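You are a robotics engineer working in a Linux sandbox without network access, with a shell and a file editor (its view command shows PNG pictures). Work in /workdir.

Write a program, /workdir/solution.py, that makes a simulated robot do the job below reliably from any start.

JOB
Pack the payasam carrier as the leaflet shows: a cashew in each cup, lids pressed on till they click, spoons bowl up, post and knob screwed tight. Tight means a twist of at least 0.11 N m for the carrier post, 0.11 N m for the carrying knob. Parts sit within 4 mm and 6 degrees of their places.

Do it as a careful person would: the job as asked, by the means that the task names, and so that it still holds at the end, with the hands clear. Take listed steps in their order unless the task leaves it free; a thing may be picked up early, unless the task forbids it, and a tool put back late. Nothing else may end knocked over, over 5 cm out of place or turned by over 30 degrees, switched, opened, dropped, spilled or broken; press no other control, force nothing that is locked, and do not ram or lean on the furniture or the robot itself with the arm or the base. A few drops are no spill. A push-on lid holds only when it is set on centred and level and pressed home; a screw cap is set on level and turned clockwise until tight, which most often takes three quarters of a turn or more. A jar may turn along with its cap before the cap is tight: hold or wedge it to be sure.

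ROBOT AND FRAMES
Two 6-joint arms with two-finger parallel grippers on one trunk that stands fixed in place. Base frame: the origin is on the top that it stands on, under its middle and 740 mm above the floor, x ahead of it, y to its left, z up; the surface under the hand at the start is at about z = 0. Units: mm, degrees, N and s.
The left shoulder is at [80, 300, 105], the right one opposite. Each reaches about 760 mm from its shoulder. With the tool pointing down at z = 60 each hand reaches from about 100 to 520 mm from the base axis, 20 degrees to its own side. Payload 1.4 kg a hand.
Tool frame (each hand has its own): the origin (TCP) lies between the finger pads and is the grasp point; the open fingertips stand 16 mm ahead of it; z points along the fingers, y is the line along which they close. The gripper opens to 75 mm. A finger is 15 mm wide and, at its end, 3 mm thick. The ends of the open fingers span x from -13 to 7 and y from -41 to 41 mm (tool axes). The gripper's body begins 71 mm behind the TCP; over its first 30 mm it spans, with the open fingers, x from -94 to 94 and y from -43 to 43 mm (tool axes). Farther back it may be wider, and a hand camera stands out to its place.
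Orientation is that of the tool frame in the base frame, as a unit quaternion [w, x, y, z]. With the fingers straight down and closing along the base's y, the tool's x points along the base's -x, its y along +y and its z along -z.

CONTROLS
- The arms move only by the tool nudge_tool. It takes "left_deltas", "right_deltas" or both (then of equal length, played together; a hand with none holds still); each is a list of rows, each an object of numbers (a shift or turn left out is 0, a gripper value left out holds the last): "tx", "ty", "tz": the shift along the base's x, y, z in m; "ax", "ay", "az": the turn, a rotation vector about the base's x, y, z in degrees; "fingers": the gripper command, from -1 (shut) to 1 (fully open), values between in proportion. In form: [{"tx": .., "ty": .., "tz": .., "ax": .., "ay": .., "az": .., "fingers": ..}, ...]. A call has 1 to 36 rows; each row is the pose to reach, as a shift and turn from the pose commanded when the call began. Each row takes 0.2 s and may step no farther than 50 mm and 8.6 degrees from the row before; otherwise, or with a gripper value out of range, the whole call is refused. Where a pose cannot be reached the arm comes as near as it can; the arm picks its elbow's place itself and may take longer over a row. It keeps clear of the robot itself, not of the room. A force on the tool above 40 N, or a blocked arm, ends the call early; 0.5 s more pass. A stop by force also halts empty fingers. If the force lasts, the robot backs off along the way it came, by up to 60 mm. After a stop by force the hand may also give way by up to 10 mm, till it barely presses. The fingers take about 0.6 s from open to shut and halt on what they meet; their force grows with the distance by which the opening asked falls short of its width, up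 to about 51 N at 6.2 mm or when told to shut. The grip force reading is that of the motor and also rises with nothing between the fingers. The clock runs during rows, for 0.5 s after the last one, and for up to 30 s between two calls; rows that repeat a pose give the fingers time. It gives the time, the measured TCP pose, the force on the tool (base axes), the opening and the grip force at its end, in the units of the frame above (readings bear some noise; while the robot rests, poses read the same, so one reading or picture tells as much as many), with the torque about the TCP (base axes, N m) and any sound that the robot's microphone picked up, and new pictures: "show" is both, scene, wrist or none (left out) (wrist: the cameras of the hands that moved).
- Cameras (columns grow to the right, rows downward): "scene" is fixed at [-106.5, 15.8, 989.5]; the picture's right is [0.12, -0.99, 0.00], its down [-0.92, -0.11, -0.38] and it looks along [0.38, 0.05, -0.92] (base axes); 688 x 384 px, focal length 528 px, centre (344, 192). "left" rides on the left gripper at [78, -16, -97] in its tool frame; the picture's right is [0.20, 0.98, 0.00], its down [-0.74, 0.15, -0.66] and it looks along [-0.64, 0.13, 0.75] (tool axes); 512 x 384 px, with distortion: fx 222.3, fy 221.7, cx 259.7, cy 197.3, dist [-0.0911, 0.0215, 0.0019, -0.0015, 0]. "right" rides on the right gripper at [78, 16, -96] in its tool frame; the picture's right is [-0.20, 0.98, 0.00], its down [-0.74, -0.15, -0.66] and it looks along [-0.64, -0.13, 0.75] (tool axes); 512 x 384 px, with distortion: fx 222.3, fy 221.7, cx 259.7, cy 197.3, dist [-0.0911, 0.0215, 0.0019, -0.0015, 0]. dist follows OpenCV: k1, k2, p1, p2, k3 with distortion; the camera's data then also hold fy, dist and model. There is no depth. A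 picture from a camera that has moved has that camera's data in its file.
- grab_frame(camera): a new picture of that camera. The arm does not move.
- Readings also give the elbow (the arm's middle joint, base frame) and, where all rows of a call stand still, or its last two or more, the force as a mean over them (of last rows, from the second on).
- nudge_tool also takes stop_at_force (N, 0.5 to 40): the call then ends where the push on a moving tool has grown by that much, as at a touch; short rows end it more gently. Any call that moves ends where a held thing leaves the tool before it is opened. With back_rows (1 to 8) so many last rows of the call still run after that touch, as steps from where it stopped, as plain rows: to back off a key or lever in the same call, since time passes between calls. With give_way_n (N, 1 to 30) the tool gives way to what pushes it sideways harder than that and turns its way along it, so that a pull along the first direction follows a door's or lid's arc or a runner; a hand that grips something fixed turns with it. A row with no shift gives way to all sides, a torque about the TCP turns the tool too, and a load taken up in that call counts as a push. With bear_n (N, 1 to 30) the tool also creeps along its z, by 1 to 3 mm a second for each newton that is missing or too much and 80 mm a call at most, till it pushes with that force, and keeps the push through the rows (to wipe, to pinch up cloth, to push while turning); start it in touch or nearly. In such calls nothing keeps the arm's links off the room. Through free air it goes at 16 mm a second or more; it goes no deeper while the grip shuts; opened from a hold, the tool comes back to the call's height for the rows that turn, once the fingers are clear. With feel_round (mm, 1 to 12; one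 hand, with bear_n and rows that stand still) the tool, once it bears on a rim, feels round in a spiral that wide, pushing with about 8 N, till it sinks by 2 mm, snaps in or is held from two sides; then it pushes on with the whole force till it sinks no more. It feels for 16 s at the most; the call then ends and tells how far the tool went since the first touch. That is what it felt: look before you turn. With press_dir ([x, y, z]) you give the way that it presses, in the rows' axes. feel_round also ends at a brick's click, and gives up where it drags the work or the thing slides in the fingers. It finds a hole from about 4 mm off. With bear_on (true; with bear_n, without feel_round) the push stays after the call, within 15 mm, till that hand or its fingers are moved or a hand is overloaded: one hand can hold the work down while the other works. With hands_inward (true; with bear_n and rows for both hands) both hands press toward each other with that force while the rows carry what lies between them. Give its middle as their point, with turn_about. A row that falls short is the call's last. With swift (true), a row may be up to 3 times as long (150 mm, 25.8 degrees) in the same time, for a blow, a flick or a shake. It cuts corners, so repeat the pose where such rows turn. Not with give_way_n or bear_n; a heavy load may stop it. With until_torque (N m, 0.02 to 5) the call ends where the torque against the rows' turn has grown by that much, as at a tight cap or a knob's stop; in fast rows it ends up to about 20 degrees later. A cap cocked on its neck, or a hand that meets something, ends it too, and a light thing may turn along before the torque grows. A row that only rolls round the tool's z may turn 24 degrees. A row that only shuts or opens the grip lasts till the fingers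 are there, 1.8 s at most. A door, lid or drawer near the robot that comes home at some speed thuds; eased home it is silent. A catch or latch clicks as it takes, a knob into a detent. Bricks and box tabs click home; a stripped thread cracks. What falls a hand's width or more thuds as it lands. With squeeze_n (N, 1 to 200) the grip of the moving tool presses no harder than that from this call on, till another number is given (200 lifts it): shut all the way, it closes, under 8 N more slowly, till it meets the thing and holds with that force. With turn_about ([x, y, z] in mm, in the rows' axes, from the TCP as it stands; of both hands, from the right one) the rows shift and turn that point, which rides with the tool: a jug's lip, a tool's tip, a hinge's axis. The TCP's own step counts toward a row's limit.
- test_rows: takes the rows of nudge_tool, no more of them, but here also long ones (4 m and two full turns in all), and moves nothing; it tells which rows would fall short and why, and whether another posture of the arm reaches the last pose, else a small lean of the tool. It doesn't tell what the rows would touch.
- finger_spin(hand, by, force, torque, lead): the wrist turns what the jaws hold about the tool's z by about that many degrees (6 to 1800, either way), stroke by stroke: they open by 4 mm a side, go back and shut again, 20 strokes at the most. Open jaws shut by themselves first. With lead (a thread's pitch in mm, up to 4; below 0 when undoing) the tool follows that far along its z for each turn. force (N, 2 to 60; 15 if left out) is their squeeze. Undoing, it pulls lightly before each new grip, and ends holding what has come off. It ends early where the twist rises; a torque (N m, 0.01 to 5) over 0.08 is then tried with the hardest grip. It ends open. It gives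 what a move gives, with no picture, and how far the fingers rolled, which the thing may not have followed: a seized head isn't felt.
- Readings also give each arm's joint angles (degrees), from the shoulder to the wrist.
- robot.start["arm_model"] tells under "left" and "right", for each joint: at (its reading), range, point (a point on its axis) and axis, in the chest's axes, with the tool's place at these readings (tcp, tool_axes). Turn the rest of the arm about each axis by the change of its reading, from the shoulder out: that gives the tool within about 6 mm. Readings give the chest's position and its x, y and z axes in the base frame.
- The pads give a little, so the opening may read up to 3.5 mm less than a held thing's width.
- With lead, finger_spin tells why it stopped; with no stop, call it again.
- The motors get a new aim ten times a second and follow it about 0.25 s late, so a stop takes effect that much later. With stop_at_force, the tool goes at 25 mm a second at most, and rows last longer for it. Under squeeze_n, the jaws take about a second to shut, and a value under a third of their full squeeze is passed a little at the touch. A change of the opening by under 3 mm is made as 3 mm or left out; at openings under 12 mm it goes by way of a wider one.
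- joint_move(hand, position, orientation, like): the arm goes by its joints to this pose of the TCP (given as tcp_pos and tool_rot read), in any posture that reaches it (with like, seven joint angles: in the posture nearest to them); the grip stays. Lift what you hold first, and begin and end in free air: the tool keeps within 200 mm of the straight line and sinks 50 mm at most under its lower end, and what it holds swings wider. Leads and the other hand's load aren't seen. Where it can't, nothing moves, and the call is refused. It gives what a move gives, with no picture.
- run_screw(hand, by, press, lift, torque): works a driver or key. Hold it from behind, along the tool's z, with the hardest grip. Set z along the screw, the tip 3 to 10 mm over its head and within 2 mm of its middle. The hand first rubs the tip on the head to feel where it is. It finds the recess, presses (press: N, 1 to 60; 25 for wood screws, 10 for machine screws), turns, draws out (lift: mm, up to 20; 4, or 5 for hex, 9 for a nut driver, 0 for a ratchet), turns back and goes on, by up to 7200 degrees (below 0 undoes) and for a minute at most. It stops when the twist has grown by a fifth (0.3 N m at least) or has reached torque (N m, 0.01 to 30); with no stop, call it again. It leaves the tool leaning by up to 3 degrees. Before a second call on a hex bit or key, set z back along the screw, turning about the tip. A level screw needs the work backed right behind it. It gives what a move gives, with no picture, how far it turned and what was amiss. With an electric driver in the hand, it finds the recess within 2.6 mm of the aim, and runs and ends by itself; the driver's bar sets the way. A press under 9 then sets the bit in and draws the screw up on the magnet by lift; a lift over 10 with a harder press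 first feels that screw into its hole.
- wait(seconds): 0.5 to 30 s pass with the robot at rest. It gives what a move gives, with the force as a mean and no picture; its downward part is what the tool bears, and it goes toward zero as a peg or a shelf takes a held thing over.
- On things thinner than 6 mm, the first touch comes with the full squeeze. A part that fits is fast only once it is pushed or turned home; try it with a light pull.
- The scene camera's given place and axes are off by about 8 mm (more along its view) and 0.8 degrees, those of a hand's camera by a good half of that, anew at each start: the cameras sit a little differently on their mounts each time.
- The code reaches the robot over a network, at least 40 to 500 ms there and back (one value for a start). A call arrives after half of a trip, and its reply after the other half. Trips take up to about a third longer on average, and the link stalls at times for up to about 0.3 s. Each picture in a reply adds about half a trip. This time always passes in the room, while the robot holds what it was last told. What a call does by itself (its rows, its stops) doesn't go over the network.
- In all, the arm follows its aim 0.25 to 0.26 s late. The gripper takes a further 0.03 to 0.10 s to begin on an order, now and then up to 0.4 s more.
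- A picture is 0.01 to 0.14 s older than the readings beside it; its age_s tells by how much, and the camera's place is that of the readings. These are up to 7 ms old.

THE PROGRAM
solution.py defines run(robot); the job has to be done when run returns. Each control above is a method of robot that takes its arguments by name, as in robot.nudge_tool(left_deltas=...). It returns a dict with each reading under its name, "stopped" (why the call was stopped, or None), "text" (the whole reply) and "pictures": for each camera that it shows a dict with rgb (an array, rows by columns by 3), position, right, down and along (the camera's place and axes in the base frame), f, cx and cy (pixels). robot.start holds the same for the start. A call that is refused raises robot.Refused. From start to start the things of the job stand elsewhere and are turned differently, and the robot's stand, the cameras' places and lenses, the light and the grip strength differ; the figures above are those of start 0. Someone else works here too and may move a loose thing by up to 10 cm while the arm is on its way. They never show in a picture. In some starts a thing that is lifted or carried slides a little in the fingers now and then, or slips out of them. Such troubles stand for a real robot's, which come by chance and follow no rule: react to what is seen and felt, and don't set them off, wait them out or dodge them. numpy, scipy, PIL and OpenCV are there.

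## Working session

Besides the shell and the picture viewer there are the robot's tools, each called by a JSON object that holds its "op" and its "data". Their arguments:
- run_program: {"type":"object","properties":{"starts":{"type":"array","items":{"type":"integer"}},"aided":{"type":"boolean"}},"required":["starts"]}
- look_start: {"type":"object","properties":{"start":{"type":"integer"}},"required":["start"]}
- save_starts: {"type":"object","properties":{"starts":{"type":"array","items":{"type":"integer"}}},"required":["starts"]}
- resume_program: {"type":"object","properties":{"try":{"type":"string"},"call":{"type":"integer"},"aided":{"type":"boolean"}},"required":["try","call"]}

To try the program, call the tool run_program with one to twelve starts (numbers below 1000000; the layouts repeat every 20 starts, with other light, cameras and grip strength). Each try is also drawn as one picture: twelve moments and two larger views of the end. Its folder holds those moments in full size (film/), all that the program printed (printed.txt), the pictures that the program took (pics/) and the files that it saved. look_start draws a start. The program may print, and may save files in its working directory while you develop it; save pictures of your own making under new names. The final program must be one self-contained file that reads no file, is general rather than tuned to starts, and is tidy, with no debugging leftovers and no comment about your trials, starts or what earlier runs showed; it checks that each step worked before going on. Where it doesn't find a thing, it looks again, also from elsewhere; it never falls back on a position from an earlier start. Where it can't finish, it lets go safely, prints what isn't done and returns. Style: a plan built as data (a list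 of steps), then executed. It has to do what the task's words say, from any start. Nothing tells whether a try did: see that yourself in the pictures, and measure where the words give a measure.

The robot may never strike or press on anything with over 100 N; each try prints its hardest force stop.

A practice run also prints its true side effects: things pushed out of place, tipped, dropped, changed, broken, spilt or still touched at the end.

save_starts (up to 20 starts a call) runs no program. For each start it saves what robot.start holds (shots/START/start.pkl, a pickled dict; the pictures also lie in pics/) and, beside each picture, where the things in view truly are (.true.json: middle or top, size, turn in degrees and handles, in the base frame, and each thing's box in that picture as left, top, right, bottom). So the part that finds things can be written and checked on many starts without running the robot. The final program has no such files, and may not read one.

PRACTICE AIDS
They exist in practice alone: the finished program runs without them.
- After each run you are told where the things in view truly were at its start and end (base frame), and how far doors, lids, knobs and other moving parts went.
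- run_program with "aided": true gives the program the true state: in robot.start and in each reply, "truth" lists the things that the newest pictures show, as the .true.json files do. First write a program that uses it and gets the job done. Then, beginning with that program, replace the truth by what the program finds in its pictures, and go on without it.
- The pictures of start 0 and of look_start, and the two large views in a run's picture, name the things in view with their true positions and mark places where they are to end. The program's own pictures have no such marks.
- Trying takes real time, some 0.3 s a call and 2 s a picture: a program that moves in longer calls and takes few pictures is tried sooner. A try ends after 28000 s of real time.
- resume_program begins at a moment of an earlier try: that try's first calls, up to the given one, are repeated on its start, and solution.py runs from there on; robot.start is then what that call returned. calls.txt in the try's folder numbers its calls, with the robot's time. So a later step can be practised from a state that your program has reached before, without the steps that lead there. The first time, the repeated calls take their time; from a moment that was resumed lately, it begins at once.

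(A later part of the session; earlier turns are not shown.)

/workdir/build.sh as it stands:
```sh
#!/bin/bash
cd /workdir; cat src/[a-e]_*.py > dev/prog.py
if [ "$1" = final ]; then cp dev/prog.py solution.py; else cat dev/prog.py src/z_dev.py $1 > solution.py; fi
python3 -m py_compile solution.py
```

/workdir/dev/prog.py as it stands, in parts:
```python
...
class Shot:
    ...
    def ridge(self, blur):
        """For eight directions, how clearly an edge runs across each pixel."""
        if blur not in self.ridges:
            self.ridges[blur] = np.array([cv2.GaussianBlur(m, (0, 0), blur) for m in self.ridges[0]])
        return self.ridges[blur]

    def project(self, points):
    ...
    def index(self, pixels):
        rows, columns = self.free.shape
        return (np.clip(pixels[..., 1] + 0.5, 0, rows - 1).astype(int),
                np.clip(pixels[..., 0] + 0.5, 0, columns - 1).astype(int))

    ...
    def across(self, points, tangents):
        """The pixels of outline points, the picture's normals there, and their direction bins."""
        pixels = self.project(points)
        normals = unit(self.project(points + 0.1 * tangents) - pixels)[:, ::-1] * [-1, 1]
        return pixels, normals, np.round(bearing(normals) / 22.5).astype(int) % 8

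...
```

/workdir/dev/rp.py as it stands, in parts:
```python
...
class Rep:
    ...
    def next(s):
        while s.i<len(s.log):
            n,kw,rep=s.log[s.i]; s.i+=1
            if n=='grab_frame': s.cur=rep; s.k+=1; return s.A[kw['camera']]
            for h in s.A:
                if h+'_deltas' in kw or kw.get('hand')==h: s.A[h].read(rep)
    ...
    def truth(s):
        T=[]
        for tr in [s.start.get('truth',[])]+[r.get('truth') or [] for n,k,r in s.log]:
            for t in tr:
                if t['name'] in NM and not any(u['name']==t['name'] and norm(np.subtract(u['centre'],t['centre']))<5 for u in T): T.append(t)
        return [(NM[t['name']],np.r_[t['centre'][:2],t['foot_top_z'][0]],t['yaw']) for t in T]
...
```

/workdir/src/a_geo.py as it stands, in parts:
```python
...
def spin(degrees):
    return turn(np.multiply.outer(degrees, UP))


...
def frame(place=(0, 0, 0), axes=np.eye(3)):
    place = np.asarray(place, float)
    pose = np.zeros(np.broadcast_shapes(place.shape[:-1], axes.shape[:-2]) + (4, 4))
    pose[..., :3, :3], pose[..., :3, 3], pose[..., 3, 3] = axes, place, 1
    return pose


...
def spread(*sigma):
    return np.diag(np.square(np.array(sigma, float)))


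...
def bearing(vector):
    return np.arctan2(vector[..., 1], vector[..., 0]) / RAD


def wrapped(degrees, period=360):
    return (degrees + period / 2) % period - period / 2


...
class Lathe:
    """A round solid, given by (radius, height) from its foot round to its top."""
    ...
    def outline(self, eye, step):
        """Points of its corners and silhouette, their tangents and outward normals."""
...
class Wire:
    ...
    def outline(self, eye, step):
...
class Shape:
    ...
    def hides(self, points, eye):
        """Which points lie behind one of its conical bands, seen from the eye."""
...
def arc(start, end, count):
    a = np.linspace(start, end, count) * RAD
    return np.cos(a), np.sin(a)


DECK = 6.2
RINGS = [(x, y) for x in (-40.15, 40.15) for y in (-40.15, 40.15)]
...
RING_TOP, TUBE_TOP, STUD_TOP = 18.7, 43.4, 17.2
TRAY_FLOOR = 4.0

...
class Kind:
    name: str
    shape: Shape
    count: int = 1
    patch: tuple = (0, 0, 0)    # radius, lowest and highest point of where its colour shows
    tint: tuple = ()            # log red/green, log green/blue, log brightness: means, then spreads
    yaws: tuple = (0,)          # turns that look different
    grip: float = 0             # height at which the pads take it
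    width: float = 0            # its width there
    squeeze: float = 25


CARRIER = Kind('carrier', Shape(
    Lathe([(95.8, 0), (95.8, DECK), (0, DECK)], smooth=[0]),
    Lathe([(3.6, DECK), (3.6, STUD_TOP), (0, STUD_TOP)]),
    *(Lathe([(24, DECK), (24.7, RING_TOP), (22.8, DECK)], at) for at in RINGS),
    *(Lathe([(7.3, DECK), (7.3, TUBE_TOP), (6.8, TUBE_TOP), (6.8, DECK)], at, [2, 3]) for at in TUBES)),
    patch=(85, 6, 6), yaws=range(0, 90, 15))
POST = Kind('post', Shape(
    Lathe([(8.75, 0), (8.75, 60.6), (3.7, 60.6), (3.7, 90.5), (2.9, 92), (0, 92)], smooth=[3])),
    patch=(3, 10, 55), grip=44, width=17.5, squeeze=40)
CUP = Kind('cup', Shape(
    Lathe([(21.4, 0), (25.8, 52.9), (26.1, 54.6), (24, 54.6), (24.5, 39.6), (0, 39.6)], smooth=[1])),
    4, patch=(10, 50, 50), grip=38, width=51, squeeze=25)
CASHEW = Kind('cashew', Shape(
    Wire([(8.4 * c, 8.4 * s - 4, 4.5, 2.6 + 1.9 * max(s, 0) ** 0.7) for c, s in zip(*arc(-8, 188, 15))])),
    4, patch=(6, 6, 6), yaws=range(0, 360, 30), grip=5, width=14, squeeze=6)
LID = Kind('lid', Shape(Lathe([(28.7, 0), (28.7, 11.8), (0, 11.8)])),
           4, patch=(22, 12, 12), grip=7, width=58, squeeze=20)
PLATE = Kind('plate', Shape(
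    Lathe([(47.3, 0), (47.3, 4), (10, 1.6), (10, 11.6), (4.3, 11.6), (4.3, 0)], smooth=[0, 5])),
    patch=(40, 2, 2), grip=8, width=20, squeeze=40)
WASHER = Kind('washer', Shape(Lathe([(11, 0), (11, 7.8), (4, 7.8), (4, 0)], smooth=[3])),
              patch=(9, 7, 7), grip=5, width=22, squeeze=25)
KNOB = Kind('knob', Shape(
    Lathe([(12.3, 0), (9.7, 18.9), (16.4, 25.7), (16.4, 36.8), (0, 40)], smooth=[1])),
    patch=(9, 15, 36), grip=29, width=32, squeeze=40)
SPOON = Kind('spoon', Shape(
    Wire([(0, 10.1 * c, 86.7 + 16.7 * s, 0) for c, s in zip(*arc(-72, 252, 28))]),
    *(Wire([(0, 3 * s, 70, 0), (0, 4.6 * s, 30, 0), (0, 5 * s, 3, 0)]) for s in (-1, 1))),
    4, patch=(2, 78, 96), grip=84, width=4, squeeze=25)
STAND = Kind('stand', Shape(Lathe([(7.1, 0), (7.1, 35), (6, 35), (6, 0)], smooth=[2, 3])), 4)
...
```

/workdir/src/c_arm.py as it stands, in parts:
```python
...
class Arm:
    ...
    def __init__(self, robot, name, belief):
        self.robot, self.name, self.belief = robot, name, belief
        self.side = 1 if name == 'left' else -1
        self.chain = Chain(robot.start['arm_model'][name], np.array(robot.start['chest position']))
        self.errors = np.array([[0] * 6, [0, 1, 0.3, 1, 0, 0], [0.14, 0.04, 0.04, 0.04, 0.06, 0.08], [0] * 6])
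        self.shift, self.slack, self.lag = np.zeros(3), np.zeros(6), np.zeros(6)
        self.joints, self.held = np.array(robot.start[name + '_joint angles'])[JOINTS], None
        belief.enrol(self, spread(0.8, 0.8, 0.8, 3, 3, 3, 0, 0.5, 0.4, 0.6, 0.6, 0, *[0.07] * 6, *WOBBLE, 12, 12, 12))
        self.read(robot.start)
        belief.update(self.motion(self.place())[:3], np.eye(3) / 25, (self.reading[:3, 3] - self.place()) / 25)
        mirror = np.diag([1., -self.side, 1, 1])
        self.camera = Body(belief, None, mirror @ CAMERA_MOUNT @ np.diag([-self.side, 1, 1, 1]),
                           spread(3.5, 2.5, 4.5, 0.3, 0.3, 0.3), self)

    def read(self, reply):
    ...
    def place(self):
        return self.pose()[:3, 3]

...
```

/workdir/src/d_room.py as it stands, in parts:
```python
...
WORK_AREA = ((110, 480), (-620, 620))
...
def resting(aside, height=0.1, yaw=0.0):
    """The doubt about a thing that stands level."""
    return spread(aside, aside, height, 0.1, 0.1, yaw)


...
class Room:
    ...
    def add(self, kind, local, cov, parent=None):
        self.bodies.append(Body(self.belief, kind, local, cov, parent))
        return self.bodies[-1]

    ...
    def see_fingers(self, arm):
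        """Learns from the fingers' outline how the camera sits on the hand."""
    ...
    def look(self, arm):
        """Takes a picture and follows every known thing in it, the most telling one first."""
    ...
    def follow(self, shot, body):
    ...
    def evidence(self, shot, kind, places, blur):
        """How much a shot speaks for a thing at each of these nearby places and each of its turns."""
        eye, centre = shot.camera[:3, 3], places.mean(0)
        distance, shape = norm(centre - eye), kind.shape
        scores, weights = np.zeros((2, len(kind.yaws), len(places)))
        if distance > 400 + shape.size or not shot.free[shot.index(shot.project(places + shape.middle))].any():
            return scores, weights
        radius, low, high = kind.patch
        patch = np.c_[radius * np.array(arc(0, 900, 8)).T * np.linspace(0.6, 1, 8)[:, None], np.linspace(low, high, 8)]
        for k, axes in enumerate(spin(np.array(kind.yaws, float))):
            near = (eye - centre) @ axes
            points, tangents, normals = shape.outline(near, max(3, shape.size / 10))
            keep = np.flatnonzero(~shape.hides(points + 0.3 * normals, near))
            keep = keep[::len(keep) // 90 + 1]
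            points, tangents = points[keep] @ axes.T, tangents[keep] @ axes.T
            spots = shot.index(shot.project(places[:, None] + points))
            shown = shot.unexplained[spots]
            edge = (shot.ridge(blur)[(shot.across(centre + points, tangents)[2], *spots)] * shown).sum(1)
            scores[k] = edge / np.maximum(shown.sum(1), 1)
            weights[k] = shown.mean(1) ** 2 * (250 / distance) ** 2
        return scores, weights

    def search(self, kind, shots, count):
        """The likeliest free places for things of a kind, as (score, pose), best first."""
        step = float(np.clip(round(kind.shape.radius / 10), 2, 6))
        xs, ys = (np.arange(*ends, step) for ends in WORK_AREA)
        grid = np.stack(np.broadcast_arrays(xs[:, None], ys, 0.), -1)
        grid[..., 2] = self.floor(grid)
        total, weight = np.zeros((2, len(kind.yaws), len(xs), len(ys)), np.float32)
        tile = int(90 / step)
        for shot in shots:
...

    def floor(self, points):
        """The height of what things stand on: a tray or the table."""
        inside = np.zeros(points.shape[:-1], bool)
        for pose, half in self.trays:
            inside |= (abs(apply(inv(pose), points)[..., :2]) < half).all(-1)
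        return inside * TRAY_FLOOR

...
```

View /workdir/v/a.png

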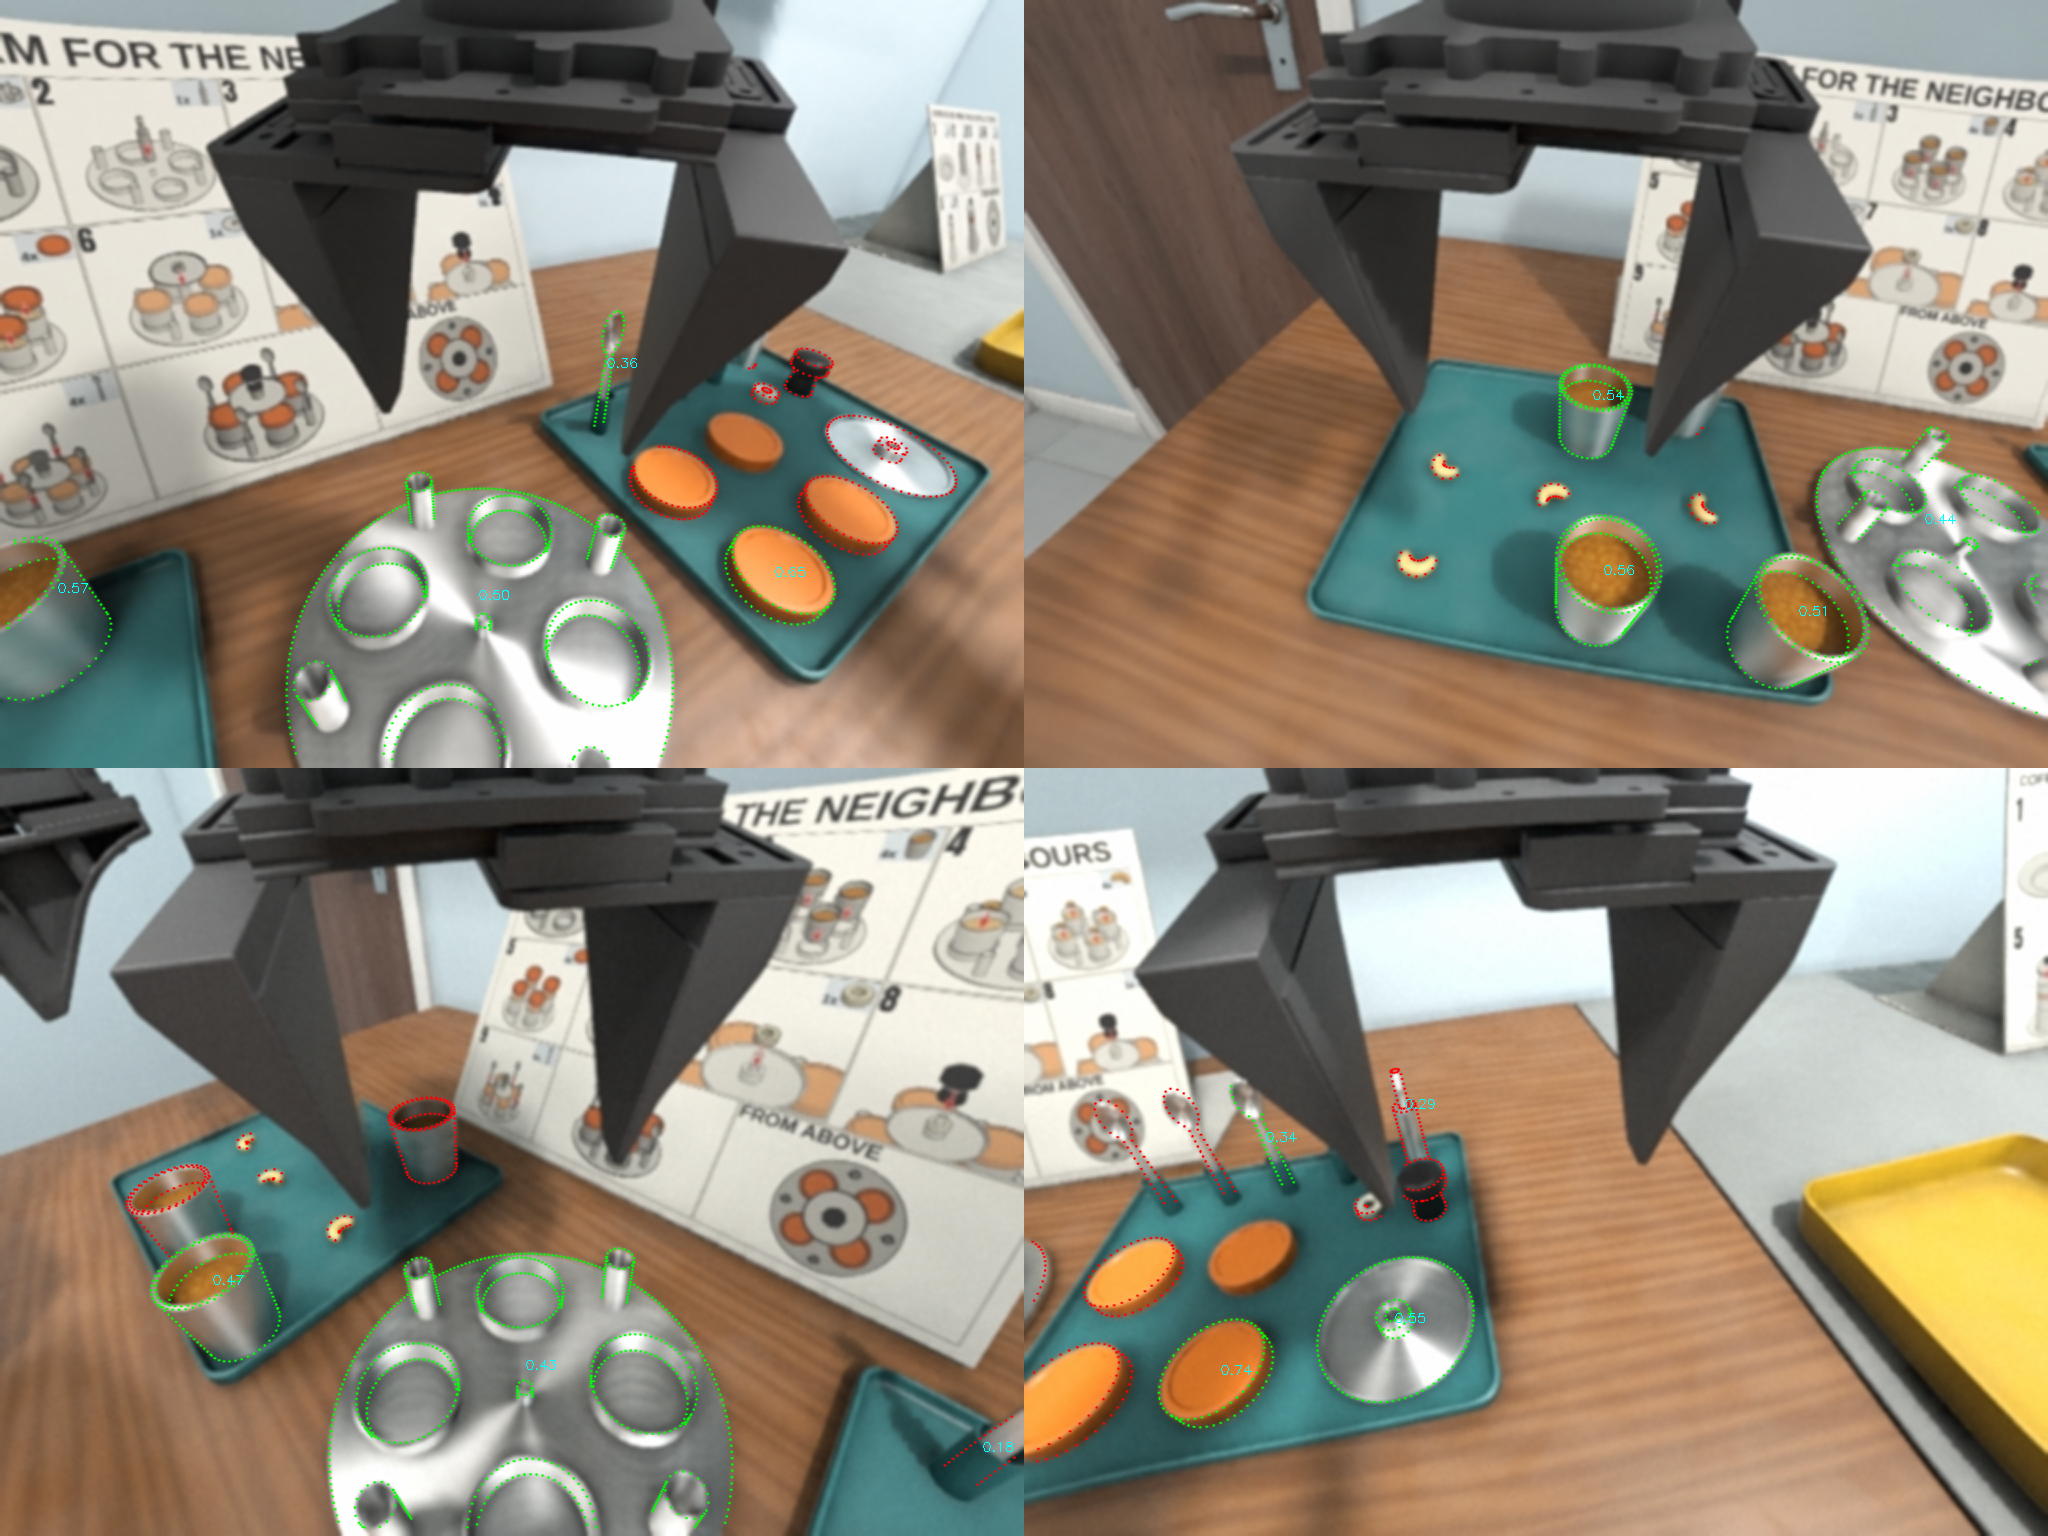

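```bash
cd /workdir; export OMP_NUM_THREADS=1 OPENBLAS_NUM_THREADS=1; python3 - <<'EOF'
import re
s=open('src/a_geo.py').read()
s=s.replace('''DECK = 6.2''','''def patch(radius, low, high):
    """A spiral of points on which a thing's colour is sampled."""
    return np.c_[np.transpose(arc(0, 1510, 12)) * np.linspace(0.6, 1, 12)[:, None] * radius,
                 np.linspace(low, high, 12)]


# Colours as (log red/green, log green/blue, log brightness): the mean and its spread.
STEEL = (0, 0.02, 0), (0.13, 0.14, 1.2)
MIRROR = (0, 0.04, 0), (0.22, 0.18, 1.0)

DECK = 6.2''')
s=s.replace('''    patch: tuple = (0, 0, 0)    # radius, lowest and highest point of where its colour shows
    tint: tuple = ()            # log red/green, log green/blue, log brightness: means, then spreads
''','''    patch: np.ndarray = None
    tint: tuple = STEEL
''')
s=s.replace("patch=(85, 6, 6), yaws","1, patch(90, 6, 6), yaws")
s=s.replace("patch=(3, 10, 55),","1, patch(3, 10, 55), MIRROR,")
s=s.replace("patch=(10, 50, 50),","patch(10, 48, 48), ((0.4, 0.85, 0), (0.13, 0.3, 1)),")
s=s.replace("patch=(6, 6, 6), yaws","np.c_[np.transpose(arc(25, 155, 6)) * 8.4 - (0, 4), [5.5] * 6], ((0.14, 0.46, 0.6), (0.1, 0.15, 0.6)),\n    yaws")
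s=s.replace("patch=(22, 12, 12),","patch(22, 12, 12), ((0.56, 0.8, 0.5), (0.17, 0.33, 0.8)),")
s=s.replace("patch=(40, 2, 2),","1, patch(40, 2, 2),")
s=s.replace("patch=(9, 7, 7),","1, patch(8.5, 7, 7), ((0.02, 0.03, 0.55), (0.12, 0.14, 0.6)),")
s=s.replace("patch=(9, 15, 36),","1, patch(9, 15, 36), ((0.03, 0.03, -1.2), (0.17, 0.17, 0.7)),")
s=s.replace("patch=(2, 78, 96),","patch(2, 78, 96), MIRROR,")
s=s.replace("Lathe([(24, DECK), (24.7, RING_TOP), (22.8, DECK)]","Lathe([(24, DECK + 0.1), (24.7, RING_TOP), (22.8, DECK + 0.1)]")
s=s.replace("Lathe([(7.3, DECK), (7.3,","Lathe([(7.3, DECK + 0.1), (7.3,")
open('src/a_geo.py','w').write(s)
s=open('src/d_room.py').read()
a=s.index("        radius, low, high = kind.patch"); b=s.index("    def search(")
s=s[:a]+'''        for k, axes in enumerate(spin(np.array(kind.yaws, float))):
            spots = shot.index(shot.project(places[:, None] + kind.patch @ axes.T))
            shown, (mean, scale) = shot.unexplained[spots], kind.tint
            alike = np.exp(-0.5 * np.square((shot.tint[spots] - mean) / scale).sum(2))
            alike = (alike * shown).sum(1) / np.maximum(shown.sum(1), 1)
            weights[k] = shown.mean(1) ** 2 * (250 / distance) ** 2
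            likely = alike > 0.1
            if likely.any():
                near = (eye - centre) @ axes
                points, tangents, normals = shape.outline(near, max(3, shape.size / 10))
                keep = np.flatnonzero(~shape.hides(points + 0.3 * normals, near))
                points, tangents = (v[keep[::len(keep) // 90 + 1]] @ axes.T for v in (points, tangents))
                spots = shot.index(shot.project(places[likely, None] + points))
                shown, bins = shot.unexplained[spots], shot.across(centre + points, tangents)[2]
                edge = (shot.ridge(blur)[(bins, *spots)] * shown).sum(1) / (shown.sum(1) + 3)
                scores[k, likely] = (edge + 0.03) * np.sqrt(alike[likely]) * blur
        return scores, weights

'''+s[b:]
s=s.replace('''    def floor(self, points):''','''    def find_trays(self, shots):
        """The trays, as the rectangles round what looks teal from above."""
        xs, ys = (np.arange(low - 40, high + 40, 2.) for low, high in WORK_AREA)
        grid = np.stack(np.broadcast_arrays(xs[:, None], ys, TRAY_RIM - 2), -1)
        teal = weight = 1e-3
        for shot in shots:
            spots = shot.index(shot.project(grid))
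            near = shot.free[spots] * (250 / norm(grid - shot.camera[:3, 3], axis=2)) ** 4
            teal, weight = teal + near * (shot.tint[spots][..., 0] < -0.2), weight + near
        mask = cv2.morphologyEx(np.uint8((teal / weight > 0.5) & (weight > 0.05)), cv2.MORPH_OPEN, np.ones((4, 4)))
        self.dbg = teal / weight
        self.trays = []
        for contour in cv2.findContours(mask, cv2.RETR_EXTERNAL, cv2.CHAIN_APPROX_SIMPLE)[0]:
            if cv2.contourArea(contour) > 2500:
                (x, y), size, yaw = cv2.minAreaRect(np.float32(grid[contour[:, 0, 1], contour[:, 0, 0], :2]))
                self.trays.append((frame((x, y, 0), spin(yaw)), np.divide(size, 2)))

    def floor(self, points):''')
open('src/d_room.py','w').write(s)
s=open('src/a_geo.py').read().replace("TRAY_FLOOR = 4.0","TRAY_FLOOR, TRAY_RIM = 4.0, 12.0"); open('src/a_geo.py','w').write(s)
s=open('src/c_arm.py').read().replace("0.8, 0.8, 0.8, 3, 3, 3,","0.8, 0.8, 0.8, 3.5, 3.5, 4,"); open('src/c_arm.py','w').write(s)
EOF
./build.sh
cat > dev/t3.py <<'EOF'
from rp import *
for run_ in sys.argv[1:]:
    r=Rep(run_); room=r.room; T=r.truth(); shots=[]
    for _ in range(6): room.see_fingers(r.next())
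    while (a:=r.next()):
        sh=room.look(a); shots.append(sh)
        if not room.carrier:
            t0=time.time(); B=room.search(CARRIER,[sh],2); room.carrier=room.add(CARRIER,B[0][1],resting(12,.1,7)); room.follow(sh,room.carrier)
            print(run_,'carrier %.2f %.2f'%(B[0][0],B[1][0]),B[0][1][:2,3],T[0][1][:2],'%.2f'%sh.fits[room.carrier].support,'%.1fs'%(time.time()-t0))
    shots=shots[5:13]+shots[18:]
    room.find_trays(shots); print('  trays',[(p[:2,3],round(float(wrapped(bearing(p[:3,0]),90)),1),h) for p,h in room.trays])
    cv2.imwrite('v/b.png',(room.dbg*255).astype(np.uint8)[::-1,::-1])
    off=room.carrier.place()-T[0][1]
    for k in (PLATE,CUP,LID,KNOB,WASHER,POST,SPOON,CASHEW):
        t0=time.time(); B=room.search(k,shots,k.count+1); o=[]
        for sc,p in B:
            d=[norm(p[:2,3]-off[:2]-q[:2]) for kk,q,y in T if kk is k]
            if k in(POST,KNOB): d=[norm(p[:2,3]-off[:2]-[q for kk,q,y in T if kk is PLATE][0][:2]-((148,-17) if k is POST else (93,-24)))]
            o.append('%.2f(%.0f)'%(sc,min(d)))
        for sc,p in B[:-1]: room.add(k,p,resting(3))
        print('  ',k.name,*o,'%.1fs'%(time.time()-t0))
EOF
python3 dev/t3.py 007_start9 007_start2 007_start5 007_start0
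```

```text
007_start9 carrier 0.16 0.08 [ 272. -134.] [ 315. -180.] 0.26 0.5s
  trays [(array([319.98,  93.14]), -1.1, array([147.77, 120.45])), (array([ 318.88, -441.7 ]), -1.1, array([144.36, 118.33]))]
   plate 0.27(6) 0.07(1010) 0.4s
   cup 0.38(3) 0.35(7) 0.32(2) 0.29(2) 0.12(399) 0.8s
   lid 0.55(1) 0.51(83) 0.51(2) 0.49(2) 0.09(155) 0.6s
   knob 0.26(4) 0.08(968) 1.1s
   washer 0.28(3) 0.06(943) 0.7s
   post 0.17(5) 0.13(972) 1.5s
   spoon 0.25(4) 0.24(769) 0.22(766) 0.22(3) 0.21(3) 1.3s
   cashew 0.24(2) 0.22(4) 0.21(10) 0.16(11) 0.05(254) 4.5s
007_start2 carrier 0.19 0.11 [338. 112.] [334.  74.] 0.42 0.6s
  trays [(array([326., 344.]), 0.0, array([144., 118.])), (array([ 321., -193.]), 0.0, array([145., 119.]))]
   plate 0.24(2) 0.06(303) 0.4s
   cup 0.42(6) 0.39(6) 0.37(4) 0.36(4) 0.10(413) 0.7s
   lid 0.53(2) 0.52(86) 0.51(2) 0.49(85) 0.04(225) 0.5s
   knob 0.28(1) 0.08(304) 1.1s
   washer 0.28(1) 0.10(355) 0.8s
   post 0.21(1) 0.09(16) 2.0s
   spoon 0.24(2) 0.22(2) 0.22(3) 0.21(3) 0.12(305) 1.5s
   cashew 0.30(4) 0.29(3) 0.26(4) 0.25(3) 0.09(879) 4.9s
007_start5 carrier 0.26 0.08 [314. 136.] [315. 120.] 0.43 0.6s
  trays [(array([ 326., -141.]), 0.0, array([145., 118.])), (array([310.47, 399.38]), -5.5, array([144.97, 119.57]))]
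   plate 0.32(1) 0.07(310) 0.5s
   cup 0.40(2) 0.39(1) 0.37(3) 0.35(1) 0.09(422) 1.0s
   lid 0.52(98) 0.50(2) 0.43(96) 0.41(2) 0.08(238) 0.7s
   knob 0.30(2) 0.07(318) 1.0s
   washer 0.30(2) 0.11(353) 0.8s
   post 0.21(3) 0.14(18) 1.5s
   spoon 0.25(1) 0.23(3) 0.22(3) 0.18(3) 0.13(303) 1.3s
   cashew 0.24(1) 0.22(1) 0.21(2) 0.18(2) 0.05(889) 4.2s
007_start0 carrier 0.25 0.09 [308.  64.] [315.  70.] 0.43 0.6s
  trays [(array([ 322., -195.]), 0.0, array([145., 120.])), (array([311.76, 339.74]), 2.9, array([118.5 , 144.37]))]
   plate 0.24(3) 0.08(301) 0.5s
   cup 0.48(2) 0.44(3) 0.42(1) 0.35(2) 0.16(290) 0.9s
   lid 0.52(1) 0.51(1) 0.46(1) 0.45(83) 0.06(605) 0.6s
   knob 0.26(2) 0.07(324) 1.1s
   washer 0.28(3) 0.09(364) 0.8s
   post 0.21(1) 0.12(16) 1.9s
   spoon 0.27(1) 0.25(3) 0.25(1) 0.23(3) 0.12(345) 1.5s
   cashew 0.30(2) 0.29(2) 0.28(2) 0.28(1) 0.07(837) 5.0s
```

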